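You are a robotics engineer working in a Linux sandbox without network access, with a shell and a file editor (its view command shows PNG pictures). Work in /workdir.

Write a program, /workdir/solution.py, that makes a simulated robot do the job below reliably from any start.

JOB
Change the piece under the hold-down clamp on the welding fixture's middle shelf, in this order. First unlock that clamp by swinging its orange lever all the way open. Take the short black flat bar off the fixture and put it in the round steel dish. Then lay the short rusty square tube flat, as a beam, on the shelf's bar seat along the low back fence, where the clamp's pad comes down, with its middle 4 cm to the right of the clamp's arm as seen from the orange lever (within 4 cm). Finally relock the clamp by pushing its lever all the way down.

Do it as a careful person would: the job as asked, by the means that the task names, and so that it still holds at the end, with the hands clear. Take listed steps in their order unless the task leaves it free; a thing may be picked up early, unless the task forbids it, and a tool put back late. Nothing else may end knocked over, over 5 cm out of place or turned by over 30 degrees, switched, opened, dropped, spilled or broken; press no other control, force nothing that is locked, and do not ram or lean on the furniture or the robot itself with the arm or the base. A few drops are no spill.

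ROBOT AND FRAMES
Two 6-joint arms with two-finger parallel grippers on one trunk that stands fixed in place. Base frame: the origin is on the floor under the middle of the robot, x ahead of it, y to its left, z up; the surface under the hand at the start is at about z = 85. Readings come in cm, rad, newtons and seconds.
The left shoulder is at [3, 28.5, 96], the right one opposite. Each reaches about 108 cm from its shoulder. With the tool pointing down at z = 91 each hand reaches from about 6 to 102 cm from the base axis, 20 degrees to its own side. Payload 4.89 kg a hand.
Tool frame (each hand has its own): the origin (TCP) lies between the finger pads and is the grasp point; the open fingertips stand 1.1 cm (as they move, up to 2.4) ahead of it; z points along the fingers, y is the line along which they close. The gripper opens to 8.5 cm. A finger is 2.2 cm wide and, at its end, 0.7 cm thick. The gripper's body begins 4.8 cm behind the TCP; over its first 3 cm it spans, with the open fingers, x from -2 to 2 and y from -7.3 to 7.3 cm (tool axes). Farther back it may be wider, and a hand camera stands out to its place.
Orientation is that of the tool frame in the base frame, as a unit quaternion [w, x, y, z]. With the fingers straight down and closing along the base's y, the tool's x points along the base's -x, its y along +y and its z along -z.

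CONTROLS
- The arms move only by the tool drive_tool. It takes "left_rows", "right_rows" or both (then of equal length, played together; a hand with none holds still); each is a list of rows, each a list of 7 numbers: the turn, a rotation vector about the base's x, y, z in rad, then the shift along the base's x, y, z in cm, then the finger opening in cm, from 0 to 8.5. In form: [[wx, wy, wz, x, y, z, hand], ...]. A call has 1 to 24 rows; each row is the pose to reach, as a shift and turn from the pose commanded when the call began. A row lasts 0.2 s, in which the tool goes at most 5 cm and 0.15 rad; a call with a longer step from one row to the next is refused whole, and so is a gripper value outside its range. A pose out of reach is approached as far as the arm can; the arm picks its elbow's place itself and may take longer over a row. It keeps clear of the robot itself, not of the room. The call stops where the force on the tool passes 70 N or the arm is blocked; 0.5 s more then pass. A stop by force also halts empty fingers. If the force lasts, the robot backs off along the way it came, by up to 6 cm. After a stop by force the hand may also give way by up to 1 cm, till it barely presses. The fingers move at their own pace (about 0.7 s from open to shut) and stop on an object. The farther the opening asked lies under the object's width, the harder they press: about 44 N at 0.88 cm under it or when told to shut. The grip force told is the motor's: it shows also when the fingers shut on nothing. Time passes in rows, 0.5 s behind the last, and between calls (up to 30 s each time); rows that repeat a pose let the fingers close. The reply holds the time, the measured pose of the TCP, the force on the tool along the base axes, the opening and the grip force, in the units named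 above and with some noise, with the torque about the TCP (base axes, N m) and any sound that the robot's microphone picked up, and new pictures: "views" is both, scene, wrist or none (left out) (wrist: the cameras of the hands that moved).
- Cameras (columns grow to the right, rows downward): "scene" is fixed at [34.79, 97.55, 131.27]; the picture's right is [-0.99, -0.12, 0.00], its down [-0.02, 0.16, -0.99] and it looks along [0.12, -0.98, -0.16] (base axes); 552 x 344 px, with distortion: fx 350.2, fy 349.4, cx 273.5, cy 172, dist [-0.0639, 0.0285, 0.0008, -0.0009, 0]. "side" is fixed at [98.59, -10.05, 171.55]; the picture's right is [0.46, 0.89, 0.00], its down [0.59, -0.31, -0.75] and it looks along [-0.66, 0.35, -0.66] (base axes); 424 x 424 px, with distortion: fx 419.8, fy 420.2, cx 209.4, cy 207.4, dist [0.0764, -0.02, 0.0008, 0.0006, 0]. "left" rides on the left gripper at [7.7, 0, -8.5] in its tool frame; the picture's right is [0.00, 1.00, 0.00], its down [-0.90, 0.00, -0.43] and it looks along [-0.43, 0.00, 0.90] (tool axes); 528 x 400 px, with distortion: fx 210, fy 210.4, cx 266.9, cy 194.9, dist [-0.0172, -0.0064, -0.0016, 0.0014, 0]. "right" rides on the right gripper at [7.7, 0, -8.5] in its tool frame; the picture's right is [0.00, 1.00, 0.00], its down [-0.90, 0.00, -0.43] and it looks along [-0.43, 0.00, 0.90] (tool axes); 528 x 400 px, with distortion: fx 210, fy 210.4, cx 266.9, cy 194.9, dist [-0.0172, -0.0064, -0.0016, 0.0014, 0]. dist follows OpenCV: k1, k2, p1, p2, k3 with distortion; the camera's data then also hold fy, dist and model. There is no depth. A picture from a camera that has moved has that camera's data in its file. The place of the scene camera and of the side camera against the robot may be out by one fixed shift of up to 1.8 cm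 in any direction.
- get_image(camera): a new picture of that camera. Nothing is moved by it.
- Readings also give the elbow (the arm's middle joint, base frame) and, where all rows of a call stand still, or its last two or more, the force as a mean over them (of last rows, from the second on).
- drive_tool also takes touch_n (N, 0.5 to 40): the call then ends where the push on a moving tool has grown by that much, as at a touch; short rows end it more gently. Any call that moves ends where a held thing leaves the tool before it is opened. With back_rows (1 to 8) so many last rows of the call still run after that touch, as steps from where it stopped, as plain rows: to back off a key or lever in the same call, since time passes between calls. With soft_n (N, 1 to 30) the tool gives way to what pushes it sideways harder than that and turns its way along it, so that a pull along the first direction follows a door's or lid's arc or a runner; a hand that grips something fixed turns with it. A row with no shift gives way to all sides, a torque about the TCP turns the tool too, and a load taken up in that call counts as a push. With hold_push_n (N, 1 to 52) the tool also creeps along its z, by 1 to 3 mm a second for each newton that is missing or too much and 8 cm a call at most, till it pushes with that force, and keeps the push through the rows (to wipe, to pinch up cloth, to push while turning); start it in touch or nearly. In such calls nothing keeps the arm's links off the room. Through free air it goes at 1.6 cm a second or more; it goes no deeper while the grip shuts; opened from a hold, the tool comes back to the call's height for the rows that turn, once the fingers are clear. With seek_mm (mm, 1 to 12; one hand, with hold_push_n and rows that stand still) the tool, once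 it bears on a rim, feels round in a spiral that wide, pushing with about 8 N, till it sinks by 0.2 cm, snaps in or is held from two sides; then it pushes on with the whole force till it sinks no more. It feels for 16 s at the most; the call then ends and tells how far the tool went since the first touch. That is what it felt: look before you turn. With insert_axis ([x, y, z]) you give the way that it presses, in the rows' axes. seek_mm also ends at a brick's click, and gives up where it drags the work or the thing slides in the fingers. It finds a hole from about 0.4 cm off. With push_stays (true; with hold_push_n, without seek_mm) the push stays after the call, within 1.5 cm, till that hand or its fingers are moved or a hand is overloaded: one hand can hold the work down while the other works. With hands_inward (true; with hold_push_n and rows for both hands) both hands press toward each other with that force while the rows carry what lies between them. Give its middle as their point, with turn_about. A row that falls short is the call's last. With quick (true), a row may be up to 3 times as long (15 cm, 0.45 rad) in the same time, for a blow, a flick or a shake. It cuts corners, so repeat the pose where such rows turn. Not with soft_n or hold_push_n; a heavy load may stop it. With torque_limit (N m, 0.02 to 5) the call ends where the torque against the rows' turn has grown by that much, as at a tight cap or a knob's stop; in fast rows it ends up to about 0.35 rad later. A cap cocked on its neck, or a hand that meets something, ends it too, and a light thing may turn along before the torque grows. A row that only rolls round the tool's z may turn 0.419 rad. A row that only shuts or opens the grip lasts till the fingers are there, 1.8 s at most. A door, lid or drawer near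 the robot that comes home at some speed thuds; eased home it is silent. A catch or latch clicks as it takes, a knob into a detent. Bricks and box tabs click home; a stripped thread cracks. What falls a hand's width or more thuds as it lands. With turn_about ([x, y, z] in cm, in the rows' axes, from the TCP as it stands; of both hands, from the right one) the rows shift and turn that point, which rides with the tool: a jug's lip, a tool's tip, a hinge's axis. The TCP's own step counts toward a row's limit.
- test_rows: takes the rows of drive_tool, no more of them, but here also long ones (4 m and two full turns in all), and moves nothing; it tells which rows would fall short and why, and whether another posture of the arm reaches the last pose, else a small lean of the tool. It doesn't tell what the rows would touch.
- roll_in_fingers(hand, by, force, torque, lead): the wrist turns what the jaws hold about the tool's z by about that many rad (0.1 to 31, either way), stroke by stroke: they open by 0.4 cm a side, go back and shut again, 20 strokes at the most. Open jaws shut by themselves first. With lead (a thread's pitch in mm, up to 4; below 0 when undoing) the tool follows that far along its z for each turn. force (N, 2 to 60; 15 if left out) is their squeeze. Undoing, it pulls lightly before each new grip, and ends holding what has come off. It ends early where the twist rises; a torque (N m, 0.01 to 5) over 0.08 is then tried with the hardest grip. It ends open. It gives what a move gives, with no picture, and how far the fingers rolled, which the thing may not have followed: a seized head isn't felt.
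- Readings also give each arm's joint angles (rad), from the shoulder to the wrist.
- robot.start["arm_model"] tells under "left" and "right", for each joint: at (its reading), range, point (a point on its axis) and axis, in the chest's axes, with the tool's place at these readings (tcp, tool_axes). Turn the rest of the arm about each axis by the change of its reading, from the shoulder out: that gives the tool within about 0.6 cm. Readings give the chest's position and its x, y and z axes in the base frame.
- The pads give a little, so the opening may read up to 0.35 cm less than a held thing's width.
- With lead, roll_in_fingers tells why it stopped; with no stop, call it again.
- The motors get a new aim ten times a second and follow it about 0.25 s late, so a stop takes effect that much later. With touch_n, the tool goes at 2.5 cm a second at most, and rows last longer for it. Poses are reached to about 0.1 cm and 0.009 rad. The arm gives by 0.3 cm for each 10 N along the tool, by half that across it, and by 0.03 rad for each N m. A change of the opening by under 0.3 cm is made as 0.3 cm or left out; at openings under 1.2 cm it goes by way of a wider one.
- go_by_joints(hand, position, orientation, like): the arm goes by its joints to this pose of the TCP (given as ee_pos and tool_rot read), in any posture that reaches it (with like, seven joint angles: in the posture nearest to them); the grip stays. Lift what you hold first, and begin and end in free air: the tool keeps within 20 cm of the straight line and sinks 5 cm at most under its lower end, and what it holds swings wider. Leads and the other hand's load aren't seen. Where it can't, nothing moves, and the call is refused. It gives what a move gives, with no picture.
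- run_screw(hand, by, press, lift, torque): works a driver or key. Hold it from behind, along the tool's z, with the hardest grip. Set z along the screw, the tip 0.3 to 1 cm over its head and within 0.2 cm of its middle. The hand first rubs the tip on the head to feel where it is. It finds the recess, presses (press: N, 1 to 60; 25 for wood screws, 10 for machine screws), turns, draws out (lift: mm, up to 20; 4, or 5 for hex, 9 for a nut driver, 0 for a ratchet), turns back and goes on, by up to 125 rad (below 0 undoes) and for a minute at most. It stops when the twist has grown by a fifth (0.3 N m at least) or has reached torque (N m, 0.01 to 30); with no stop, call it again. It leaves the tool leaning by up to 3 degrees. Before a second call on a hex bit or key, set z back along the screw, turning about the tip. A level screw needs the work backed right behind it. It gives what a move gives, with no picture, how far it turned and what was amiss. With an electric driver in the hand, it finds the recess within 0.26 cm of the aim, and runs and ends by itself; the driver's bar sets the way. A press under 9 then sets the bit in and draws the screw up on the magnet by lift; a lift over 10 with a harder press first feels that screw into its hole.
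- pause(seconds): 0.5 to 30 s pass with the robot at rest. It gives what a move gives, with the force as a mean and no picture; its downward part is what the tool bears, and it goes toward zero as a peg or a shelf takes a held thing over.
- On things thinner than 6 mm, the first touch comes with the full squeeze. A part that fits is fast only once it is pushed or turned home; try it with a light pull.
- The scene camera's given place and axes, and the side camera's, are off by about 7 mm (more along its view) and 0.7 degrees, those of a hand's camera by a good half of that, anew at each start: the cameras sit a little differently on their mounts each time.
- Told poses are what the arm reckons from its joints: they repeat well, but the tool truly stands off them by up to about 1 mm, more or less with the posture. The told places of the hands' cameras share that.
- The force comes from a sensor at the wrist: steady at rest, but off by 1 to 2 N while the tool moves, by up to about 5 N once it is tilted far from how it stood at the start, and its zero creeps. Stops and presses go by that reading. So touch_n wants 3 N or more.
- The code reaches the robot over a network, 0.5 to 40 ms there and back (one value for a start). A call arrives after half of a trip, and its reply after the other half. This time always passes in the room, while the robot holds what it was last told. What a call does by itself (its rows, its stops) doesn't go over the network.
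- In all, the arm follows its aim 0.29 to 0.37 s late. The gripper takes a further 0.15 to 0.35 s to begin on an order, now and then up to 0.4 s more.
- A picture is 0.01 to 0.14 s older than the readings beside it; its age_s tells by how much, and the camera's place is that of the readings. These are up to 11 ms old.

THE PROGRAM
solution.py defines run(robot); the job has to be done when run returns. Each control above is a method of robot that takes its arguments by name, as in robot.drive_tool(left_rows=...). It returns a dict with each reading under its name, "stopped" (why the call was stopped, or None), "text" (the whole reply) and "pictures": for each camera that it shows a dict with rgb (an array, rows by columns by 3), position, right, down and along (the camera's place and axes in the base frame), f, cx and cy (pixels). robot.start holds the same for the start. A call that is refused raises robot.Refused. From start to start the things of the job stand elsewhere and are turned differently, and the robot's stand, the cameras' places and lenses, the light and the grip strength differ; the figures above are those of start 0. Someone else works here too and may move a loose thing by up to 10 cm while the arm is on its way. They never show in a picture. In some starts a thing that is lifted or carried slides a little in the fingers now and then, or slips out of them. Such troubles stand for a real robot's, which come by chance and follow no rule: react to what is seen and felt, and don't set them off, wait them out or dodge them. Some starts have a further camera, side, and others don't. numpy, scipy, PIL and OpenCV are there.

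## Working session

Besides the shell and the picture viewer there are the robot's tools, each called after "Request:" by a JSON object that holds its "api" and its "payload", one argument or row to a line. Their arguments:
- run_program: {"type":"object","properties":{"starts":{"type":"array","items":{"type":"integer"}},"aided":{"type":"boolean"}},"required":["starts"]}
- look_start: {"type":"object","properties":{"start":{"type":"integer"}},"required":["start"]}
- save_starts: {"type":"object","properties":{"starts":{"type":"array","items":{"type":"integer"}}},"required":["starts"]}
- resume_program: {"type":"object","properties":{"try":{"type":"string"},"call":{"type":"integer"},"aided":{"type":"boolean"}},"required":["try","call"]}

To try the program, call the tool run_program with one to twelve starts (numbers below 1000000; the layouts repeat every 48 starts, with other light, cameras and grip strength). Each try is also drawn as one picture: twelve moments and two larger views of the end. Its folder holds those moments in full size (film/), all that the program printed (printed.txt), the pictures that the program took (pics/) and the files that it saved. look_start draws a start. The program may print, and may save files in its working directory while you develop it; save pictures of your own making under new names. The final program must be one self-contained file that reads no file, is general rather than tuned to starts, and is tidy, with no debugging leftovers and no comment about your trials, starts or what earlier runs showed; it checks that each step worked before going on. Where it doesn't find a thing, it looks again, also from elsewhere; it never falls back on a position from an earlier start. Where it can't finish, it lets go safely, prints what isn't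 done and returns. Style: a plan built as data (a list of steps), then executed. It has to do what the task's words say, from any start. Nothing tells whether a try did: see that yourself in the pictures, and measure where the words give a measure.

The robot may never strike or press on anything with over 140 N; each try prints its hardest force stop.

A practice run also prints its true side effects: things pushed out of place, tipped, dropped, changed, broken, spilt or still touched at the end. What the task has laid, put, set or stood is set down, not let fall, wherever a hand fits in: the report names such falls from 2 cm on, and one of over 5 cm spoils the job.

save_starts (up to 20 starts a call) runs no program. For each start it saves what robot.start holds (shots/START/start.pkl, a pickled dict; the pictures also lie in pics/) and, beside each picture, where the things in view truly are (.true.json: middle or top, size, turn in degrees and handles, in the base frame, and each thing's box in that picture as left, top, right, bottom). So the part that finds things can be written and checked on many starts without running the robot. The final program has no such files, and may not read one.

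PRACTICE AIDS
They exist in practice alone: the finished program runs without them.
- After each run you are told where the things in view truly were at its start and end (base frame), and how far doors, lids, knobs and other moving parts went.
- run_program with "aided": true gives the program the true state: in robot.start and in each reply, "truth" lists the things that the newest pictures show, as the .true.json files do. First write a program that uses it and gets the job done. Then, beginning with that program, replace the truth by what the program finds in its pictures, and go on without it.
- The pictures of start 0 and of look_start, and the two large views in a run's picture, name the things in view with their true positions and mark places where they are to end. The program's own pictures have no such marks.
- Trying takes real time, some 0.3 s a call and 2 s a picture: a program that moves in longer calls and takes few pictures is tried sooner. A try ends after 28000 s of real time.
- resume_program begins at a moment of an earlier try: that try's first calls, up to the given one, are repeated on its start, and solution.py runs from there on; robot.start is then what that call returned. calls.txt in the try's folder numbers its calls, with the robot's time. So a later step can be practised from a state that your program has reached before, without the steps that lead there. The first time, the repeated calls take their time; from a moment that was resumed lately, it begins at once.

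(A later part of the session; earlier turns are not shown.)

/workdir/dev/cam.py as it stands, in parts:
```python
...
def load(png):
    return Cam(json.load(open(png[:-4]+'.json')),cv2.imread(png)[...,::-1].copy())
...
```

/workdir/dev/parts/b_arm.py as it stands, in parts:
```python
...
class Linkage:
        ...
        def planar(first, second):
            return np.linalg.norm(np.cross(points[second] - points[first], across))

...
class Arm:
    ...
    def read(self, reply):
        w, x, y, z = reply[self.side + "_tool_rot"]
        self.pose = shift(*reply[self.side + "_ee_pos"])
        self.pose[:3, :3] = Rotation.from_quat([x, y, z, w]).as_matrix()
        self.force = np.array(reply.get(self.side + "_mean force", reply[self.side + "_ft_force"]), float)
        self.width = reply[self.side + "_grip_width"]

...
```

```bash
cd /workdir; ls; ls dev dev/parts runs; cat dev/parts/a_head.py
```

```text
dev
pics
runs
shots
solution.py
start0
dev:
base.py
cam.py
kin.py
m1.png
m2.png
m3.png
mont.py
parts
s0_left.png
s0_right.png
s0_scene.png
s0_side.png
summ.py
t_kin.py

dev/parts:
a_head.py
b_arm.py

runs:
004_start0
005_start0
006_start3
007_start3
"""Change the piece under the hold-down clamp on the welding fixture's middle shelf.

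The job is the list PLAN at the end of this file.  Lengths are in cm and angles in degrees,
joint angles excepted; a pose is a 4 x 4 matrix in the base frame.  The clamp's frame has its
origin on the lever's pivot, x along the clamp's arm, y to the left and z up.  A piece's frame
has its origin in the piece's middle and x along its length.
"""
import itertools
from collections import namedtuple

import cv2
import numpy as np
from scipy import ndimage
from scipy.optimize import least_squares
from scipy.sparse.csgraph import shortest_path
from scipy.spatial.transform import Rotation

# ------------------------------------------------------------------ the shapes of things

Piece = namedtuple("Piece", "name size")
BAR = Piece("flat bar", np.array([12.0, 3.2, 1.2]))
TUBE = Piece("square tube", np.array([12.0, 2.5, 2.5]))

TABLE_Z = 85.0
HOLE_PITCH, HOLE_RADIUS = 5.0, 0.8
DISH_RIM, DISH_HEIGHT, DISH_FLOOR, DISH_FLOOR_Z = 7.4, 4.2, 6.4, 0.2

# In the clamp's frame.
TABLE_TOP, TABLE_FRONT = -34.1, -30.0
SHELF_TOP, SHELF_FRONT, SHELF_BACK, SHELF_RIGHT, SHELF_LEFT = -6.8, -5.5, 15.0, -8.4, 6.2
FENCE_FACE, FENCE_RIGHT, FENCE_LEFT, FENCE_TOP = 11.85, -4.8, 7.4, -1.8
HANDLE_MIDDLE, HANDLE_SIZE = np.array([-9.1, 0.0, -2.7]), np.array([6.5, 1.2, 2.0])
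LEVER_SHUT, LEVER_OPEN = 0.0, 58.0
TUBE_OFFSET = -4.0

# Boxes as (x from, x to, y from, y to, z from, z to).
FIXTURE_BOXES = [
    (-200, 200, -200, 200, -60, TABLE_TOP),
    (-0.3, 20, -44, 48.5, TABLE_TOP, -31.0),                                # base plate and bolts
    (SHELF_FRONT, SHELF_BACK, SHELF_RIGHT, SHELF_LEFT, -7.8, SHELF_TOP),
    (FENCE_FACE, 12.5, FENCE_RIGHT, FENCE_LEFT, SHELF_TOP, FENCE_TOP),
    (-4.7, 3.3, -1.6, 1.6, SHELF_TOP, 1.0),                                 # the clamp's body
    (7, 12.5, -0.5, 5, TABLE_TOP, -7.8),                                    # the shelf's leg
    (-3.6, 23, -33, -20, -16, -14), (-3.9, 23, 20.5, 33.5, -16, -14),       # side shelves
    (8.5, 14, -29, -23.5, TABLE_TOP, -16), (8.5, 14, 25, 30.5, TABLE_TOP, -16),
    (9.5, 15, -40.5, -35, TABLE_TOP, 12), (9.5, 15, 40, 45.5, TABLE_TOP, 12),   # tall posts
    (3, 15, -50, -24, 10.5, 27.5), (3, 15, 26.5, 52, 10.5, 27.5),           # their clamps
    (-29, -15, -71, -57.5, TABLE_TOP, -27), (0, 45, -68, -53, TABLE_TOP, -28),  # spare stock
]
SHUT_CLAMP_BOXES = [(-12.4, -4, -0.7, 0.7, -3.8, -1.0), (1, 11.8, -1.2, 1.2, -4.5, 1.5)]
OPEN_CLAMP_BOXES = [(-10, -5.5, -0.7, 0.7, 4.5, 10), (-7.5, 0, -1.5, 1.5, -1, 5.5),
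                    (-0.5, 4.5, -1.2, 1.2, -2, 9), (0, 7.5, -1.0, 1.0, 5, 9)]
MAST_BOXES = [(-12, 3, -5, 5, 60, 150), (-12, 10, -10, 10, 138, 162)]       # in the base frame


class Trouble(Exception):
    """Something did not go as meant; the step it happened in may be tried again."""


# ------------------------------------------------------------------ poses

def shift(x=0.0, y=0.0, z=0.0):
    pose = np.eye(4)
    pose[:3, 3] = x, y, z
    return pose


def turn(axis, degrees):
    pose = np.eye(4)
    pose[:3, :3] = Rotation.from_euler(axis, degrees, degrees=True).as_matrix()
    return pose


def apply(pose, points):
    """Points (n x 3) carried by one pose or by a stack of poses."""
    return np.asarray(points, float) @ np.swapaxes(pose[..., :3, :3], -1, -2) + pose[..., None, :3, 3]


def relative(frame, pose):
    return np.linalg.inv(frame) @ pose


def heading(pose):
    return np.degrees(np.arctan2(pose[1, 0], pose[0, 0]))


def gap(first, second):
    """Distance and angle between two poses, or between two stacks of them."""
    cosine = (np.sum(first[..., :3, :3] * second[..., :3, :3], axis=(-1, -2)) - 1) / 2
    return (np.linalg.norm(first[..., :3, 3] - second[..., :3, 3], axis=-1),
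            np.degrees(np.arccos(np.clip(cosine, -1, 1))))


def between(first, second, shares):
    """Poses on the straight way from one pose to another."""
    shares = np.asarray(shares, float)[:, None]
    spin = Rotation.from_matrix(second[:3, :3] @ first[:3, :3].T).as_rotvec()
    poses = np.tile(np.eye(4), (len(shares), 1, 1))
    poses[:, :3, :3] = Rotation.from_rotvec(shares * spin).as_matrix() @ first[:3, :3]
    poses[:, :3, 3] = first[:3, 3] + shares * (second[:3, 3] - first[:3, 3])
    return poses


def corners(low, high):
    return np.array(list(itertools.product(*zip(low, high))), float)


DOWN = turn("y", 180)       # fingers down, the camera looking ahead along x
```

```bash
cd /workdir; cat dev/parts/b_arm.py; cat dev/t_kin.py
```

```text
# ------------------------------------------------------------------ the arm

def finger_reach(opening):
    """How far the fingertips stand ahead of the TCP; they swing on links 5.7 cm long."""
    return np.sqrt(5.7 ** 2 - (opening / 2 - 0.55) ** 2) - 3.27


def hand_balls(opening, fingers=True):
    """Balls (x, y, z, radius in the tool frame) that cover the hand and its camera."""
    half, tip = opening / 2, finger_reach(opening)
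    balls = [(0, 0, -10.5, 3.9), (0, 0, -13.5, 3.9), (0, 0, -6.5, 2.3), (8.4, 0, -9.8, 2.5),
             (5.5, 0, -12, 1.5), (-4.2, 0, -10, 1.5)]
    for side in (-1, 1):
        balls += [(0, side * 2.6, -6.5, 2.0), (0, side * (4.2 + 0.3 * half), -6.3, 1.8)]
        if fingers:
            balls += [(0, side * (half + 1.6), tip - 4.8, 1.7), (0, side * (half + 0.4), tip - 2.6, 1.2),
                      (0, side * (half + 0.35), tip - 0.9, 1.2)]
    return np.array(balls, float)


def piece_balls(piece, pose):
    """Balls that cover a piece."""
    length, width, height = piece.size
    radius = 0.65 * height
    spots = [(x, y, 0) for x in np.linspace(-1, 1, 7) * (length - height) / 2
             for y in {(width - height) / 2, (height - width) / 2}]
    return np.column_stack([apply(pose, spots), np.full(len(spots), radius)])


class Linkage:
    """One arm's kinematics, with the elbow up; the right arm is the left one's mirror image."""

    SPARE_REACH, SPARE_TURN = 0.35, 0.1

    def __init__(self, start, side):
        model = start["arm_model"][side]
        points, joints = np.array(model["point"]), [0, 1, 3, 4, 5, 6]
        across = np.array(model["axis"][1])

        def planar(first, second):
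            return np.linalg.norm(np.cross(points[second] - points[first], across))

        self.sign = np.array([1.0, 1.0 if side == "left" else -1.0, 1.0])
        self.base = points[0] + start["chest position"]
        self.upper, self.fore, self.link = planar(1, 3), planar(3, 4), planar(5, 6)
        self.offset = abs((points[5] - points[0]) @ across)
        self.tool = np.linalg.norm(np.array(model["tcp"]) - points[5] - self.link * np.array(model["axis"][5])
                                   * self.sign[1])
        self.limits = np.array(model["range"])[joints] + [self.SPARE_TURN, -self.SPARE_TURN]
        self.limits[4] = np.radians([25, 155])      # clear of the wrist's singular postures

    def joints(self, poses, strict=True):
        """Joint angles for a stack of tool poses; if strict, NaN where there is no room to spare."""
        x, z = poses[:, :3, 0] * self.sign, poses[:, :3, 2] * self.sign
        wrist = (poses[:, :3, 3] - self.base) * self.sign - self.tool * z
        with np.errstate(invalid="ignore"):
            out = np.sqrt(wrist[:, 0] ** 2 + wrist[:, 1] ** 2 - self.offset ** 2)
        swing = np.arctan2(wrist[:, 1], wrist[:, 0]) + np.arctan2(self.offset, out)
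        cos, sin = np.cos(swing), np.sin(swing)
        pitch = np.arctan2(z[:, 0] * cos + z[:, 1] * sin, -z[:, 2])
        link = np.column_stack([cos * np.cos(pitch), sin * np.cos(pitch), np.sin(pitch)])
        out, up = out - self.link * np.cos(pitch), wrist[:, 2] - self.link * np.sin(pitch)
        span = np.hypot(out, up)
        elbow = np.arccos(np.clip((span ** 2 - self.upper ** 2 - self.fore ** 2)
                                  / (2 * self.upper * self.fore), -1, 1))
        shoulder = np.arctan2(out, up) - np.arctan2(self.fore * np.sin(elbow),
                                                    self.upper + self.fore * np.cos(elbow))
        angles = np.column_stack([
            -swing, shoulder, elbow, pitch + shoulder + elbow,
            np.arccos(np.clip(z[:, 0] * sin - z[:, 1] * cos, -1, 1)),
            np.arctan2(np.sum(np.cross(link, x) * z, axis=1), -np.sum(link * x, axis=1))])
        fine = np.all((angles > self.limits[:, 0]) & (angles < self.limits[:, 1]), axis=1)
        if strict:
            angles[~(fine & (span < self.upper + self.fore - self.SPARE_REACH))] = np.nan
        return angles

    def posture(self, angles):
        """For a stack of joint angles: the tool poses, and balls that cover the links."""
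        swing, shoulder, elbow, wrist_1, wrist_2, roll = (angles[:, [k]] for k in range(6))
        up = np.array([0.0, 0.0, 1.0])
        out = np.hstack([np.cos(swing), -np.sin(swing), 0 * swing])
        inward = np.cross(out, up)
        pitch = wrist_1 - shoulder - elbow
        link = np.cos(pitch) * out + np.sin(pitch) * up
        z = np.sin(wrist_2) * (np.sin(pitch) * out - np.cos(pitch) * up) + np.cos(wrist_2) * inward
        x = -np.cos(roll) * link + np.sin(roll) * np.cross(z, link)
        knee = self.upper * (np.sin(shoulder) * out + np.cos(shoulder) * up)
        end = knee + self.fore * (np.sin(shoulder + elbow) * out + np.cos(shoulder + elbow) * up)
        cuff = end + self.offset * inward
        wrist = cuff + self.link * link
        rods = [(0 * out, 13.8 * inward, 6.2, 3), (13.8 * inward, knee + 13.8 * inward, 5.3, 8),
                (knee + 14.7 * inward, knee + 2.7 * inward, 5.7, 3),
                (knee + 0.7 * inward, end + 0.7 * inward, 4.0, 14),
                (end - 1.3 * inward, cuff, 4.2, 6), (cuff - link, wrist + link, 4.2, 5),
                (wrist - 2 * z, wrist + 8 * z, 4.2, 5)]
        centres = np.stack([a + (b - a) * s for a, b, _, n in rods for s in np.linspace(0, 1, n)], axis=1)
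        radii = np.concatenate([np.full(n, radius) for _, _, radius, n in rods])
        poses = np.tile(np.eye(4), (len(angles), 1, 1))
        poses[:, :3, 0], poses[:, :3, 2] = x * self.sign, z * self.sign
        poses[:, :3, 1] = np.cross(poses[:, :3, 2], poses[:, :3, 0])
        poses[:, :3, 3] = self.base + (wrist + self.tool * z) * self.sign
        return poses, self.base + centres * self.sign, radii

    INNER_BALLS = 28        # the balls of the shoulder, the upper arm and the forearm come first


class Arm:
    """Drives one arm and keeps its readings."""

    def __init__(self, robot, side):
        self.robot, self.side = robot, side
        self.linkage = Linkage(robot.start, side)
        self.mount = None           # correction of the camera's pose, once it is calibrated
        self.load = None            # (piece, its pose in the tool frame) while something is held
        self.read(robot.start)
        self.aim, self.opening = self.pose, min(self.width, 8.5)

    def read(self, reply):
        w, x, y, z = reply[self.side + "_tool_rot"]
        self.pose = shift(*reply[self.side + "_ee_pos"])
        self.pose[:3, :3] = Rotation.from_quat([x, y, z, w]).as_matrix()
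        self.force = np.array(reply.get(self.side + "_mean force", reply[self.side + "_ft_force"]), float)
        self.width = reply[self.side + "_grip_width"]

    def play(self, poses, **options):
        """One call through the poses; tells why it was stopped, or None."""
        rows = [[*Rotation.from_matrix(pose[:3, :3] @ self.aim[:3, :3].T).as_rotvec().tolist(),
                 *(pose[:3, 3] - self.aim[:3, 3]).tolist(), float(self.opening)] for pose in poses]
        try:
            reply = self.robot.drive_tool(**{self.side + "_rows": rows}, **options)
        except self.robot.Refused as refusal:
            raise Trouble(f"a move was refused: {refusal}") from refusal
        self.read(reply)
        self.aim = self.pose if reply["stopped"] else poses[-1]
        return reply["stopped"]

    def follow(self, curve, pace, **options):
        """Along curve(shares), easing in and out, at most pace cm a row; stops like play."""
        shares = np.linspace(0, 1, 41)
        poses = curve(shares)
        distance, angle = gap(poses[:-1], poses[1:])
        effort = np.concatenate([[0], np.cumsum(np.maximum(distance, angle / 1.9) / pace + 1e-6)])
        calls = int(effort[-1] // 15) + 1
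        for call in range(calls):
            count = int(np.ceil(1.5 * effort[-1] / calls))
            time = np.arange(1, count + 1) / count
            done = (call + time * time * (3 - 2 * time)) / calls * effort[-1]
            poses = list(curve(np.interp(done, effort, shares)))
            stopped = self.play(poses + poses[-1:], **options)
            if stopped:
                return stopped
        return None

    def sweep(self, curve, pace):
        """Along a curve that should be free, to its end."""
        stopped = self.follow(curve, pace)
        if not stopped and gap(self.pose, self.aim)[0] > 0.3:
            stopped = self.play([self.aim] * 4)
        if not stopped and gap(self.pose, self.aim)[0] > 1.0:
            stopped, self.aim = "it fell short of its aim", self.pose
        if stopped:
            raise Trouble(f"the {self.side} arm was held up: {stopped}")

    def glide(self, target, pace=2.5):
        start = self.aim
        self.sweep(lambda shares: between(start, target, shares), pace)

    def feel(self, target, newtons=5.0, pace=0.5):
        """Straight to the target unless something is touched; tells whether it was."""
        start = self.aim
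        return bool(self.follow(lambda shares: between(start, target, shares), pace, touch_n=newtons))

    def set_fingers(self, opening):
        self.opening = opening
        self.play([self.aim])
        self.play([self.aim] * 3)

    def steady_force(self):
        self.play([self.aim] * 3)
        return self.force

    def look(self):
        picture = self.robot.get_image(camera=self.side)["pictures"][self.side]
        return View(picture, self)


# ------------------------------------------------------------------ keeping clear

def box_distance(points, boxes):
    """From each point to the nearest of the boxes; negative inside one."""
    boxes = np.asarray(boxes, np.float32).reshape(-1, 3, 2)
    points = points.astype(np.float32)[..., None, :]
    outside = np.maximum(boxes[..., 0] - points, points - boxes[..., 1])
    distance = np.linalg.norm(np.maximum(outside, 0), axis=-1) + np.minimum(outside.max(axis=-1), 0)
    return distance.min(axis=-1)


def ball_distance(points, centres, radii):
    """From each point to the nearest of the balls."""
    return (np.linalg.norm(points[..., :, None, :] - centres[..., None, :, :], axis=-1) - radii).min(axis=-1)


class Room:
    """What stands around the arms, and ways between it."""

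    MARGIN = 3.0

    def __init__(self, arms):
        self.arms = arms
        self.clamp = None           # the clamp's frame
        self.lever = LEVER_SHUT     # None while the lever's angle is not known
        self.dish = None            # the pose of the dish's foot
        self.pieces = {}            # the poses of the pieces that lie somewhere, by name

    def boxes(self):
        return (FIXTURE_BOXES + (SHUT_CLAMP_BOXES if self.lever != LEVER_OPEN else [])
                + (OPEN_CLAMP_BOXES if self.lever != LEVER_SHUT else []))

    def loose_balls(self, skip=()):
        balls = [piece_balls(piece, self.pieces[piece.name]) for piece in (BAR, TUBE)
                 if piece.name in self.pieces and piece.name not in skip]
        if self.dish is not None and "dish" not in skip:
            ring = np.linspace(0, 2 * np.pi, 28, endpoint=False)
            for height in (1.4, DISH_HEIGHT - 0.8):
                spots = np.column_stack([np.cos(ring), np.sin(ring), 0 * ring]) * (DISH_RIM - 0.5) + [0, 0, height]
                balls.append(np.column_stack([apply(self.dish, spots), np.full(len(ring), 0.9)]))
        return np.vstack(balls + [np.empty((0, 4))])

    def clearance(self, arm, angles, opening=None, load=None, fingers=True, skip=()):
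        """For each set of joint angles the least free space round the arm; -100 if out of reach."""
        result, valid = np.full(len(angles), -100.0), ~np.isnan(angles).any(axis=1)
        if not valid.any():
            return result
        poses, links, link_radii = arm.linkage.posture(angles[valid])
        carried = hand_balls(max(arm.width, arm.opening) if opening is None else opening, fingers)
        if load is not None:
            carried = np.vstack([carried, piece_balls(*load)])
        hand, inner = apply(poses, carried[:, :3]), Linkage.INNER_BALLS
        own = ball_distance(hand, links[:, :inner], link_radii[:inner]) - carried[:, 3]
        points, radii = np.hstack([links, hand])[:, 3:], np.concatenate([link_radii, carried[:, 3]])[3:]
        balls = [self.loose_balls(skip)]
        for other in self.arms:
            if other is not arm:
                _, centres, sizes = other.linkage.posture(other.linkage.joints(other.pose[None], strict=False))
                fist = hand_balls(other.width)
                balls += [np.column_stack([centres[0], sizes + 2]),
                          np.column_stack([apply(other.pose, fist[:, :3]), fist[:, 3] + 2])]
        balls = np.vstack(balls).astype(np.float32)
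        free = np.minimum(box_distance(points, MAST_BOXES),
                          ball_distance(points.astype(np.float32), balls[:, :3], balls[:, 3]))
        if self.clamp is not None:
            free = np.minimum(free, box_distance(apply(np.linalg.inv(self.clamp), points), self.boxes()))
        result[valid] = np.minimum((free - radii).min(axis=1), own.min(axis=1))
        return result

    def free_along(self, arm, poses, **hand):
        """The least clearance on straight ways through the tool poses."""
        way = [poses[0][None]] + [between(a, b, np.linspace(0, 1, int(gap(a, b)[0] / 2.5) + 2)[1:])
                                  for a, b in zip(poses, poses[1:])]
        angles = arm.linkage.joints(np.concatenate(way))
        if np.isnan(angles).any() or np.abs(np.diff(angles, axis=0)).max(initial=0) > 1.0:
            return -100.0
        return self.clearance(arm, angles, **hand).min()

    def route(self, arm, target):
        """Joint angles of a free way from where the arm is to the target, or None."""
        ends = [arm.aim, target]
        vias = [shift(x, y, z) @ end for end in ends
                for x, y, z in itertools.product((0, -7, -16), (0, -10, 10), (0, 8, 18, -10)) if x or y or z]
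        for share, x, z in itertools.product((0.25, 0.5, 0.75), (0, -12), (0, 12)):
            vias.append(shift(x, 0, z) @ between(*ends, [share])[0])
        nodes = arm.linkage.joints(np.array(ends + vias))
        nodes[0] = arm.linkage.joints(arm.aim[None], strict=False)[0]
        free = self.clearance(arm, nodes, load=arm.load)
        if free[1] < 0:
            return None
        keep = np.flatnonzero((free > self.MARGIN) | (np.arange(len(nodes)) < 2))
        nodes, needed = nodes[keep], np.minimum(free[keep], self.MARGIN) - 0.3
        weights = np.array([3, 3, 2, 1, 1, 0.6])
        costs = np.linalg.norm((nodes[:, None] - nodes) * weights, axis=-1) + 0.3
        checked = set()
        for _ in range(400):
            _, before = shortest_path(costs, indices=0, return_predecessors=True)
            if before[1] < 0:
                return None
            way = [1]
            while way[-1] != 0:
                way.append(before[way[-1]])
            for a, b in zip(way, way[1:]):
                if (a, b) not in checked:
                    shares = np.linspace(0, 1, int(costs[a, b] * 10) + 3)[:, None]
                    angles = nodes[a] + shares * (nodes[b] - nodes[a])
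                    if self.clearance(arm, angles, load=arm.load).min() < min(needed[a], needed[b]):
                        costs[a, b] = costs[b, a] = 0
                        break
                    checked.add((a, b))
            else:
                return nodes[way[::-1]]
        return None

    def travel(self, arm, target):
        """Moves the hand through free air to the target."""
        arm.aim = arm.pose
        way = self.route(arm, target)
        if way is None:
            raise Trouble(f"no free way for the {arm.side} arm")
        for a, b in zip(way, way[1:]):
            arm.sweep(lambda shares: arm.linkage.posture(a + shares[:, None] * (b - a))[0],
                      3.0 if arm.load else 4.0)
import pickle,numpy as np
exec(open('/workdir/dev/parts/a_head.py').read()+open('/workdir/dev/parts/b_arm.py').read())
class R: pass
for s in (0,7,13):
    r=R(); r.start=pickle.load(open(f'/workdir/shots/{s}/start.pkl','rb'))
    for side in ('left','right'):
        a=Arm(r,side); k=a.linkage; q=k.joints(a.pose[None])
        print(side,np.round([k.upper,k.fore,k.link,k.offset,k.tool],2),k.base,np.round(q[0],3),r.start[side+'_joint angles'],np.abs(k.posture(q)[0][0]-a.pose).max())
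R_=Arm(r,'right').linkage; L_=Arm(r,'left').linkage
print(R_.joints((shift(70.87,-16.18,116.03)@turn('z',40)@turn('y',-55)@DOWN)[None]),'[-0.003  0.159 1.812  2.794  1.019 -0.452]')
print(L_.joints((shift(87.46,1.99,122.1)@turn('y',-35)@turn('z',90)@DOWN)[None]),'[0.36  0.845 0.407 1.829 1.765 1.864]')
arms=[Arm(r,'left'),Arm(r,'right')]; room=Room(arms); room.clamp=shift(84.9,13.8,119.1); room.lever=LEVER_OPEN
print('blocked at',room.clearance(arms[0],L_.joints((shift(91.09,2.42,119.12)@turn('y',-35)@turn('z',90)@DOWN)[None]),opening=5))
room.clamp=shift(54.9,18.8,119.1); arms[1].pose=shift(30,-30,136)@DOWN
print('touch right clamp',room.clearance(arms[0],L_.joints((shift(57.9,6.8,122.1)@turn('x',30)@turn('z',90)@DOWN)[None]),opening=4))
```

```bash
cd /workdir; cat dev/cam.py dev/summ.py dev/mont.py dev/base.py; cat solution.py
```

```text
import numpy as np, cv2, json
class Cam:
    def __init__(s,d,rgb=None):
        s.pos=np.array(d['position'],float); s.A=np.array([d['right'],d['down'],d['along']],float)
        s.f=d['f']; s.fy=d.get('fy',d['f']); s.cx=d['cx']; s.cy=d['cy']; s.dist=np.array(d.get('dist',[0]*5),float)
        s.rgb=rgb if rgb is not None else d['rgb']
    def proj(s,P):
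        q=(np.asarray(P,float)-s.pos)@s.A.T; z=np.maximum(q[...,2],1e-3); x=q[...,0]/z; y=q[...,1]/z
        k1,k2,p1,p2,k3=s.dist; r2=np.minimum(x*x+y*y,4); g=1+r2*(k1+r2*(k2+r2*k3))
        return np.stack([s.f*(x*g+2*p1*x*y+p2*(r2+2*x*x))+s.cx,s.fy*(y*g+p1*(r2+2*y*y)+2*p2*x*y)+s.cy],-1)
    def ray(s,uv):
        uv=np.asarray(uv,float); K=np.array([[s.f,0,s.cx],[0,s.fy,s.cy],[0,0,1]])
        n=cv2.undistortPoints(uv.reshape(-1,1,2),K,s.dist).reshape(uv.shape)
        d=np.concatenate([n,np.ones(n.shape[:-1]+(1,))],-1)@s.A
        return d/np.linalg.norm(d,axis=-1,keepdims=True)
    def plane(s,uv,val,ax=2):
        d=s.ray(uv); return s.pos+d*((val-s.pos[ax])/d[...,ax])[...,None]
def load(png):
    return Cam(json.load(open(png[:-4]+'.json')),cv2.imread(png)[...,::-1].copy())
def ortho(c,o,u,v,ur,vr,ppc=30,grid=True,gain=1.0):
    us=np.arange(ur[0],ur[1],1/ppc); vs=np.arange(vr[0],vr[1],1/ppc)
    P=np.array(o,float)+us[None,:,None]*np.array(u,float)+vs[:,None,None]*np.array(v,float)
    uv=c.proj(P).astype(np.float32); im=cv2.remap(c.rgb,uv[...,0],uv[...,1],cv2.INTER_CUBIC)[...,::-1]
    im=(255*(im/255.)**(1/gain)).astype(np.uint8).copy()
    if grid:
        for a in range(int(np.ceil(ur[0])),int(ur[1])+1):
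            for b in range(int(np.ceil(vr[0])),int(vr[1])+1):
                cv2.circle(im,(int(round((a-ur[0])*ppc)),int(round((b-vr[0])*ppc))),1 if (a%5 or b%5) else 3,(0,255,0),-1)
        for a in range(int(np.ceil(ur[0])),int(ur[1])+1,2): cv2.putText(im,str(a),(int((a-ur[0])*ppc)-6,30),0,0.4,(0,255,255))
        for b in range(int(np.ceil(vr[0])),int(vr[1])+1,2): cv2.putText(im,str(b),(0,int((b-vr[0])*ppc)+4),0,0.4,(0,255,255))
    return im
import json,glob,pickle,sys,os
def things(s):
    T={}
    for f in glob.glob(f'/workdir/shots/{s}/pics/*.true.json'):
        for t in json.load(open(f))['things']: T.setdefault(t['name'],t)
    return T
if __name__=='__main__':
  names=set()
  for s in sorted(int(x) for x in os.listdir('/workdir/shots')):
    T=things(s); names|=set(T)
    d=pickle.load(open(f'/workdir/shots/{s}/start.pkl','rb'))
    L=T.get('middle clamp lever',{});B=T.get('flat bar',{});D=T.get('steel parts dish',{});U=T.get('rusty tube end',{});S=T.get('crossbar seat',{})
    print(s,'lev',L.get('pivot'),L.get('axis'),L.get('now'),L.get('shut_open'),'bar',B.get('centre'),B.get('yaw'),B.get('size'),'dish',D.get('centre'),D.get('size'),'tube',U.get('centre'),U.get('yaw'),U.get('size'),'seat',S.get('top'),S.get('yaw'),len(d['pictures']))
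  print(names)
import cv2,numpy as np,sys
def mont(files,cols,out,scale=1.0,labels=None):
    ims=[cv2.imread(f) if isinstance(f,str) else f for f in files]
    h=max(i.shape[0] for i in ims);w=max(i.shape[1] for i in ims)
    rows=(len(ims)+cols-1)//cols
    M=np.zeros((rows*h,cols*w,3),np.uint8)
    for k,i in enumerate(ims):
        i=i.copy()
        if labels: cv2.putText(i,str(labels[k]),(4,16),cv2.FONT_HERSHEY_SIMPLEX,0.55,(0,255,255),1,cv2.LINE_AA)
        M[(k//cols)*h:(k//cols)*h+i.shape[0],(k%cols)*w:(k%cols)*w+i.shape[1]]=i
    if scale!=1: M=cv2.resize(M,None,fx=scale,fy=scale,interpolation=cv2.INTER_AREA if scale<1 else cv2.INTER_CUBIC)
    cv2.imwrite(out,M)
if __name__=='__main__':
    cam=sys.argv[1]; ss=[int(x) for x in sys.argv[3:]]
    mont([f'/workdir/shots/{s}/pics/000_{cam}.png' for s in ss],3,sys.argv[2],1.0,ss)
import numpy as np, time, os
from scipy.spatial.transform import Rotation as Rot
DOWN=np.diag([-1.,1.,-1.])
def rx(a): return Rot.from_euler('x',a,degrees=True).as_matrix()
def ry(a): return Rot.from_euler('y',a,degrees=True).as_matrix()
def rz(a): return Rot.from_euler('z',a,degrees=True).as_matrix()
def qmat(q): return Rot.from_quat([q[1],q[2],q[3],q[0]]).as_matrix()
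class Hand:
    def __init__(s,robot,side):
        s.robot=robot; s.side=side; s.take(robot.start); s.open=min(8.5,robot.start[side+'_grip_width'])
        s.cp=s.p.copy(); s.cR=s.R.copy()
    def take(s,r):
        s.r=r; s.p=np.array(r[s.side+'_ee_pos'],float); s.R=qmat(r[s.side+'_tool_rot'])
        s.f=np.array(r[s.side+'_ft_force']); s.t=np.array(r[s.side+'_torque']); s.w=r[s.side+'_grip_width']; s.q=np.array(r[s.side+'_joint angles'])
    def play(s,poses,opening=None,**kw):
        if opening is not None: s.open=opening
        for i in range(0,len(poses),24):
            ch=poses[i:i+24]
            rows=[[*map(float,Rot.from_matrix(R@s.cR.T).as_rotvec()),*map(float,p-s.cp),float(s.open)] for p,R in ch]
            r=s.robot.drive_tool(**{s.side+'_rows':rows},**kw); s.take(r)
            s.cp,s.cR=ch[-1][0].copy(),ch[-1][1].copy()
            if r['stopped'] or np.linalg.norm(s.cp-s.p)>1.0:
                print('  STOP',r['stopped'],'short',np.round(s.cp-s.p,2)); s.cp=s.p.copy(); s.cR=s.R.copy(); break
        return r
    def line(s,p,R=None,step=4.0,turn=0.13,p0=None,R0=None):
        p=np.array(p,float); p0=s.cp if p0 is None else p0; R0=s.cR if R0 is None else R0; R=R0 if R is None else R
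        w=Rot.from_matrix(R@R0.T).as_rotvec()
        n=max(1,int(np.ceil(max(np.linalg.norm(p-p0)/step,np.linalg.norm(w)/turn))))
        return [(p0+(p-p0)*k/n,Rot.from_rotvec(w*k/n).as_matrix()@R0) for k in range(1,n+1)]
    def go(s,p,R=None,opening=None,step=4.0,**kw):
        return s.play(s.line(p,R,step),opening,**kw)
    def grip(s,o,**kw): return s.play([(s.cp,s.cR)],o,**kw)
    def log(s,tag):
        print(tag,'p',s.p,'err',np.round(s.p-s.cp,2),'f',s.f,'t',s.t,'w',s.w,'ff',s.r[s.side+'_finger_force'],'q',s.q,'clk',s.r['clock'])
def tip(w): return 2.4-(5.67-np.sqrt(5.7**2-(w/2-0.55)**2))
def truth(robot,cam,*names):
    r=robot.get_image(camera=cam)
    for t in r['truth']:
        if any(n in t['name'] for n in names): print('   TRUE',{k:v for k,v in t.items() if k in('name','centre','yaw','tilt','now','foot_top_z','size')})
    return {t['name']:t for t in r['truth']}
def swing(L,P,th0,a0,a1):
    g=np.array([-10.5,0,-2.7]); R0=ry(-th0)@DOWN; g=g-0.3*R0[:,2]
    L.go(P+ry(a0)@(g-6*R0[:,2]),ry(a0)@R0,opening=4); L.go(P+ry(a0)@g); L.grip(0); L.log('lever grip')
    L.play([(P+ry(a)@g,ry(a)@R0) for a in np.linspace(a0,a1,16)[1:]]); L.log('swung')
    L.grip(4); L.go(L.cp-5*L.cR[:,2])
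import numpy as np, time, os
from scipy.spatial.transform import Rotation as Rot
DOWN=np.diag([-1.,1.,-1.])
def rx(a): return Rot.from_euler('x',a,degrees=True).as_matrix()
def ry(a): return Rot.from_euler('y',a,degrees=True).as_matrix()
def rz(a): return Rot.from_euler('z',a,degrees=True).as_matrix()
def qmat(q): return Rot.from_quat([q[1],q[2],q[3],q[0]]).as_matrix()
class Hand:
    def __init__(s,robot,side):
        s.robot=robot; s.side=side; s.take(robot.start); s.open=min(8.5,robot.start[side+'_grip_width'])
        s.cp=s.p.copy(); s.cR=s.R.copy()
    def take(s,r):
        s.r=r; s.p=np.array(r[s.side+'_ee_pos'],float); s.R=qmat(r[s.side+'_tool_rot'])
        s.f=np.array(r[s.side+'_ft_force']); s.t=np.array(r[s.side+'_torque']); s.w=r[s.side+'_grip_width']; s.q=np.array(r[s.side+'_joint angles'])
    def play(s,poses,opening=None,**kw):
        if opening is not None: s.open=opening
        for i in range(0,len(poses),24):
            ch=poses[i:i+24]
            rows=[[*map(float,Rot.from_matrix(R@s.cR.T).as_rotvec()),*map(float,p-s.cp),float(s.open)] for p,R in ch]
            r=s.robot.drive_tool(**{s.side+'_rows':rows},**kw); s.take(r)
            s.cp,s.cR=ch[-1][0].copy(),ch[-1][1].copy()
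            if r['stopped'] or np.linalg.norm(s.cp-s.p)>1.0:
                print('  STOP',r['stopped'],'short',np.round(s.cp-s.p,2)); s.cp=s.p.copy(); s.cR=s.R.copy(); break
        return r
    def line(s,p,R=None,step=4.0,turn=0.13,p0=None,R0=None):
        p=np.array(p,float); p0=s.cp if p0 is None else p0; R0=s.cR if R0 is None else R0; R=R0 if R is None else R
        w=Rot.from_matrix(R@R0.T).as_rotvec()
        n=max(1,int(np.ceil(max(np.linalg.norm(p-p0)/step,np.linalg.norm(w)/turn))))
        return [(p0+(p-p0)*k/n,Rot.from_rotvec(w*k/n).as_matrix()@R0) for k in range(1,n+1)]
    def go(s,p,R=None,opening=None,step=4.0,**kw):
        return s.play(s.line(p,R,step),opening,**kw)
    def grip(s,o,**kw): return s.play([(s.cp,s.cR)],o,**kw)
    def log(s,tag):
        print(tag,'p',s.p,'err',np.round(s.p-s.cp,2),'f',s.f,'t',s.t,'w',s.w,'ff',s.r[s.side+'_finger_force'],'q',s.q,'clk',s.r['clock'])
def tip(w): return 2.4-(5.67-np.sqrt(5.7**2-(w/2-0.55)**2))
def truth(robot,cam,*names):
    r=robot.get_image(camera=cam)
    for t in r['truth']:
        if any(n in t['name'] for n in names): print('   TRUE',{k:v for k,v in t.items() if k in('name','centre','yaw','tilt','now','foot_top_z','size')})
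    return {t['name']:t for t in r['truth']}
def swing(L,P,th0,a0,a1):
    g=np.array([-10.5,0,-2.7]); R0=ry(-th0)@DOWN; g=g-0.3*R0[:,2]
    L.go(P+ry(a0)@(g-6*R0[:,2]),ry(a0)@R0,opening=4); L.go(P+ry(a0)@g); L.grip(0); L.log('lever grip')
    L.play([(P+ry(a)@g,ry(a)@R0) for a in np.linspace(a0,a1,16)[1:]]); L.log('swung')
    L.grip(4); L.go(L.cp-5*L.cR[:,2])
def run(robot):
    P=np.array([84.9,13.8,119.1])
    L=Hand(robot,'left'); Rr=Hand(robot,'right')
    Rr.go(P+[-8,-34,-1],rz(55)@ry(-50)@DOWN)
    def pose(C,th,y,depth=1.0):
        R=ry(-th)@rz(90)@DOWN
        return np.array([C[0],P[1]+y,C[2]])-(2.33-depth)*R[:,2],R
    C=P+[9.1,-3.8,-6.2]
    p,R=pose(C,35,-11.8)
    L.go(p-10*R[:,2],R,opening=5); L.log('pre'); L.go(p,step=2); L.log('beside')
    truth(robot,'right','flat bar'); robot.get_image(camera='left')
    L.go(p+[0,3,0],step=0.25,touch_n=4); L.log('edge'); print('edge y',L.p[1]+1.1-P[1])
    L.go(L.cp+[0,-0.15,0]); L.grip(0); L.grip(0); L.log('pinched')
    truth(robot,'right','flat bar'); robot.get_image(camera='left')
    L.go(L.cp+[0,-3,0],step=0.7); L.log('dragged out'); truth(robot,'right','flat bar')
    L.go(L.cp+[-3.3,0,0],step=0.7); L.log('dragged in'); T=truth(robot,'right','flat bar')
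    L.grip(5); L.grip(5); L.log('open'); T=truth(robot,'right','flat bar')
    C=np.array(T['flat bar']['centre'])
    p,R=pose(C,26,-9.8)
    L.go(p,R,step=0.7); L.log('again'); L.grip(0); L.grip(0); L.log('gripped')
    truth(robot,'right','flat bar'); robot.get_image(camera='left')
    L.go(L.cp+[-1,0,1.5],step=0.7); L.log('lifted'); truth(robot,'right','flat bar')
    robot.pause(seconds=10); truth(robot,'right','flat bar'); robot.get_image(camera='left')
```

View /workdir/start0/pics/000_scene.png

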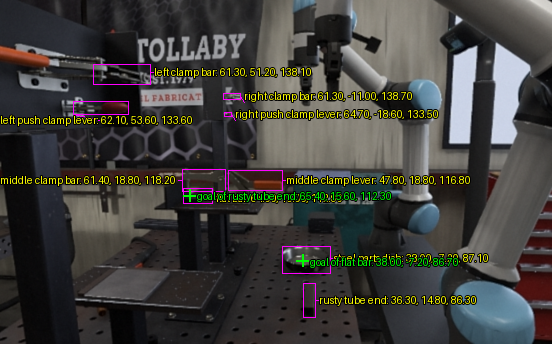

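View /workdir/start0/pics/000_left.png

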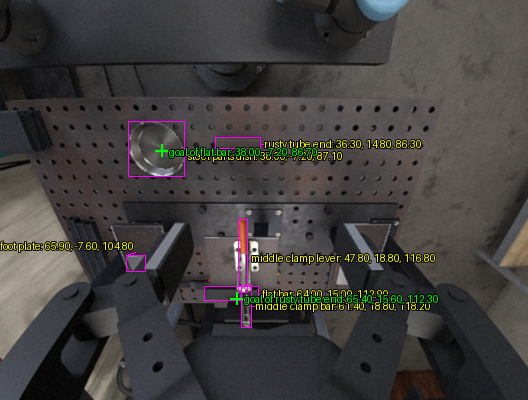

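```bash
cd /workdir; ls runs/004_start0 runs/004_start0/pics | head -80; python -c "
import pickle,numpy as np
d=pickle.load(open('shots/0/start.pkl','rb'));print(d['arm_model']['left']);print(d.keys())"
```

```text
runs/004_start0:
calls.txt
film
film.png
pics
printed.txt
solution.py

runs/004_start0/pics:
000_left.json
000_left.png
000_right.json
000_right.png
000_scene.json
000_scene.png
000_side.json
000_side.png
003_left.json
003_left.png
006_left.json
006_left.png
008_left.json
008_left.png
010_left.json
010_left.png
013_left.json
013_left.png
016_left.json
016_left.png
020_left.json
020_left.png
023_left.json
023_left.png
026_left.json
026_left.png
028_left.json
028_left.png
031_left.json
031_left.png
032_scene.json
032_scene.png
{'at': [0.21921, -0.28466, 0.0, 1.19974, 0.9156, 1.57097, 0.21939], 'range': [[-2.96706, 2.96706], [-1.65806, 1.95477], [0.0, 0.0], [0.03491, 2.86234], [-1.15192, 4.76475], [-2.96706, 2.96706], [-3.05433, 3.05433]], 'point': [[6.0, 42.0, 0.0], [3.0, 28.53, 0.0], [3.0, 28.53, 0.0], [-5.8, 43.91, 40.79], [24.52, 37.16, 64.69], [21.76, 24.76, 64.69], [31.53, 22.59, 54.7]], 'axis': [[0.0, 0.0, -1.0], [0.2174, 0.9761, 0.0], [0.0, 0.0, 0.0], [0.2174, 0.9761, 0.0], [-0.2174, -0.9761, 0.0], [0.9761, -0.2174, 0.0006], [-0.0006, 0.0, 1.0]], 'slides': [False, False, False, False, False, False, False], 'tcp': [31.54, 22.59, 40.49], 'tool_axes': [[-1.0, -0.0001, -0.0006], [-0.0001, 1.0, 0.0], [0.0006, 0.0, -1.0]]}
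dict_keys(['stopped', 'text', 'clock', 'left_ee_pos', 'left_tool_rot', 'left_ft_force', 'left_torque', 'left_grip_width', 'left_finger_force', 'left_joint angles', 'left_elbow', 'right_ee_pos', 'right_tool_rot', 'right_ft_force', 'right_torque', 'right_grip_width', 'right_finger_force', 'right_joint angles', 'right_elbow', 'chest position', 'chest axes', 'pictures', 'arm_model'])
```

```bash
cd /workdir; python - <<'E'
p='dev/parts/b_arm.py'; s=open(p).read()
old=s[s.index("        self.upper, self.fore, self.link ="):s.index("        self.limits = np.array(model")]
new='''        self.upper, self.fore = planar(1, 3), planar(3, 4)
        self.offset = abs((points[5] - points[0]) @ across)
        self.link = abs((points[6] - points[5]) @ model["axis"][5])
        self.tool = abs((model["tcp"] - points[5]) @ model["axis"][6])
'''
open(p,'w').write(s.replace(old,new))
E
python dev/t_kin.py
```

```text
left [42.5  39.19 10.   13.4  24.21] [ 5.99 41.99 95.99] [ 0.219 -0.284  1.2    0.915  1.571  0.219] [0.22, -0.284, 0.0, 1.199, 0.916, 1.571, 0.22] 7.105427357601002e-15
right [42.5  39.19 10.   13.41 24.2 ] [  5.99 -42.01  95.99] [0.524 0.057 0.909 0.97  1.568 0.526] [0.524, 0.058, 0.0, 0.909, 0.97, 1.569, 0.525] 2.842170943040401e-14
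left [42.5  39.2   9.99 13.4  24.21] [ 6.   42.01 96.  ] [-0.064 -0.276  1.194  0.917  1.571 -0.064] [-0.065, -0.278, 0.0, 1.194, 0.918, 1.571, -0.065] 6.110635157382759e-17
right [42.5  39.19 10.   13.4  24.2 ] [  6.   -41.99  96.  ] [0.688 0.293 0.62  0.915 1.575 0.686] [0.688, 0.293, 0.0, 0.62, 0.915, 1.574, 0.686] 4.440892098500626e-16
left [42.51 39.2  10.01 13.41 24.2 ] [ 6.   42.01 96.  ] [ 0.296 -0.111  0.891  0.78   1.571  0.296] [0.297, -0.112, 0.0, 0.89, 0.78, 1.571, 0.297] 7.105427357601002e-15
right [42.5 39.2 10.  13.4 24.2] [  6.   -41.99  96.  ] [0.528 0.06  0.906 0.968 1.57  0.53 ] [0.529, 0.059, 0.0, 0.906, 0.969, 1.569, 0.529] 7.105427357601002e-15
[[-0.00668464  0.16023344  1.81430457  2.80199454  1.01134218 -0.45388728]] [-0.003  0.159 1.812  2.794  1.019 -0.452]
[[0.36311632 0.84384762 0.41063151 1.83404639 1.77596069 1.87254109]] [0.36  0.845 0.407 1.829 1.765 1.864]
blocked at [0.76370459]
touch right clamp [-4.79806252]
```

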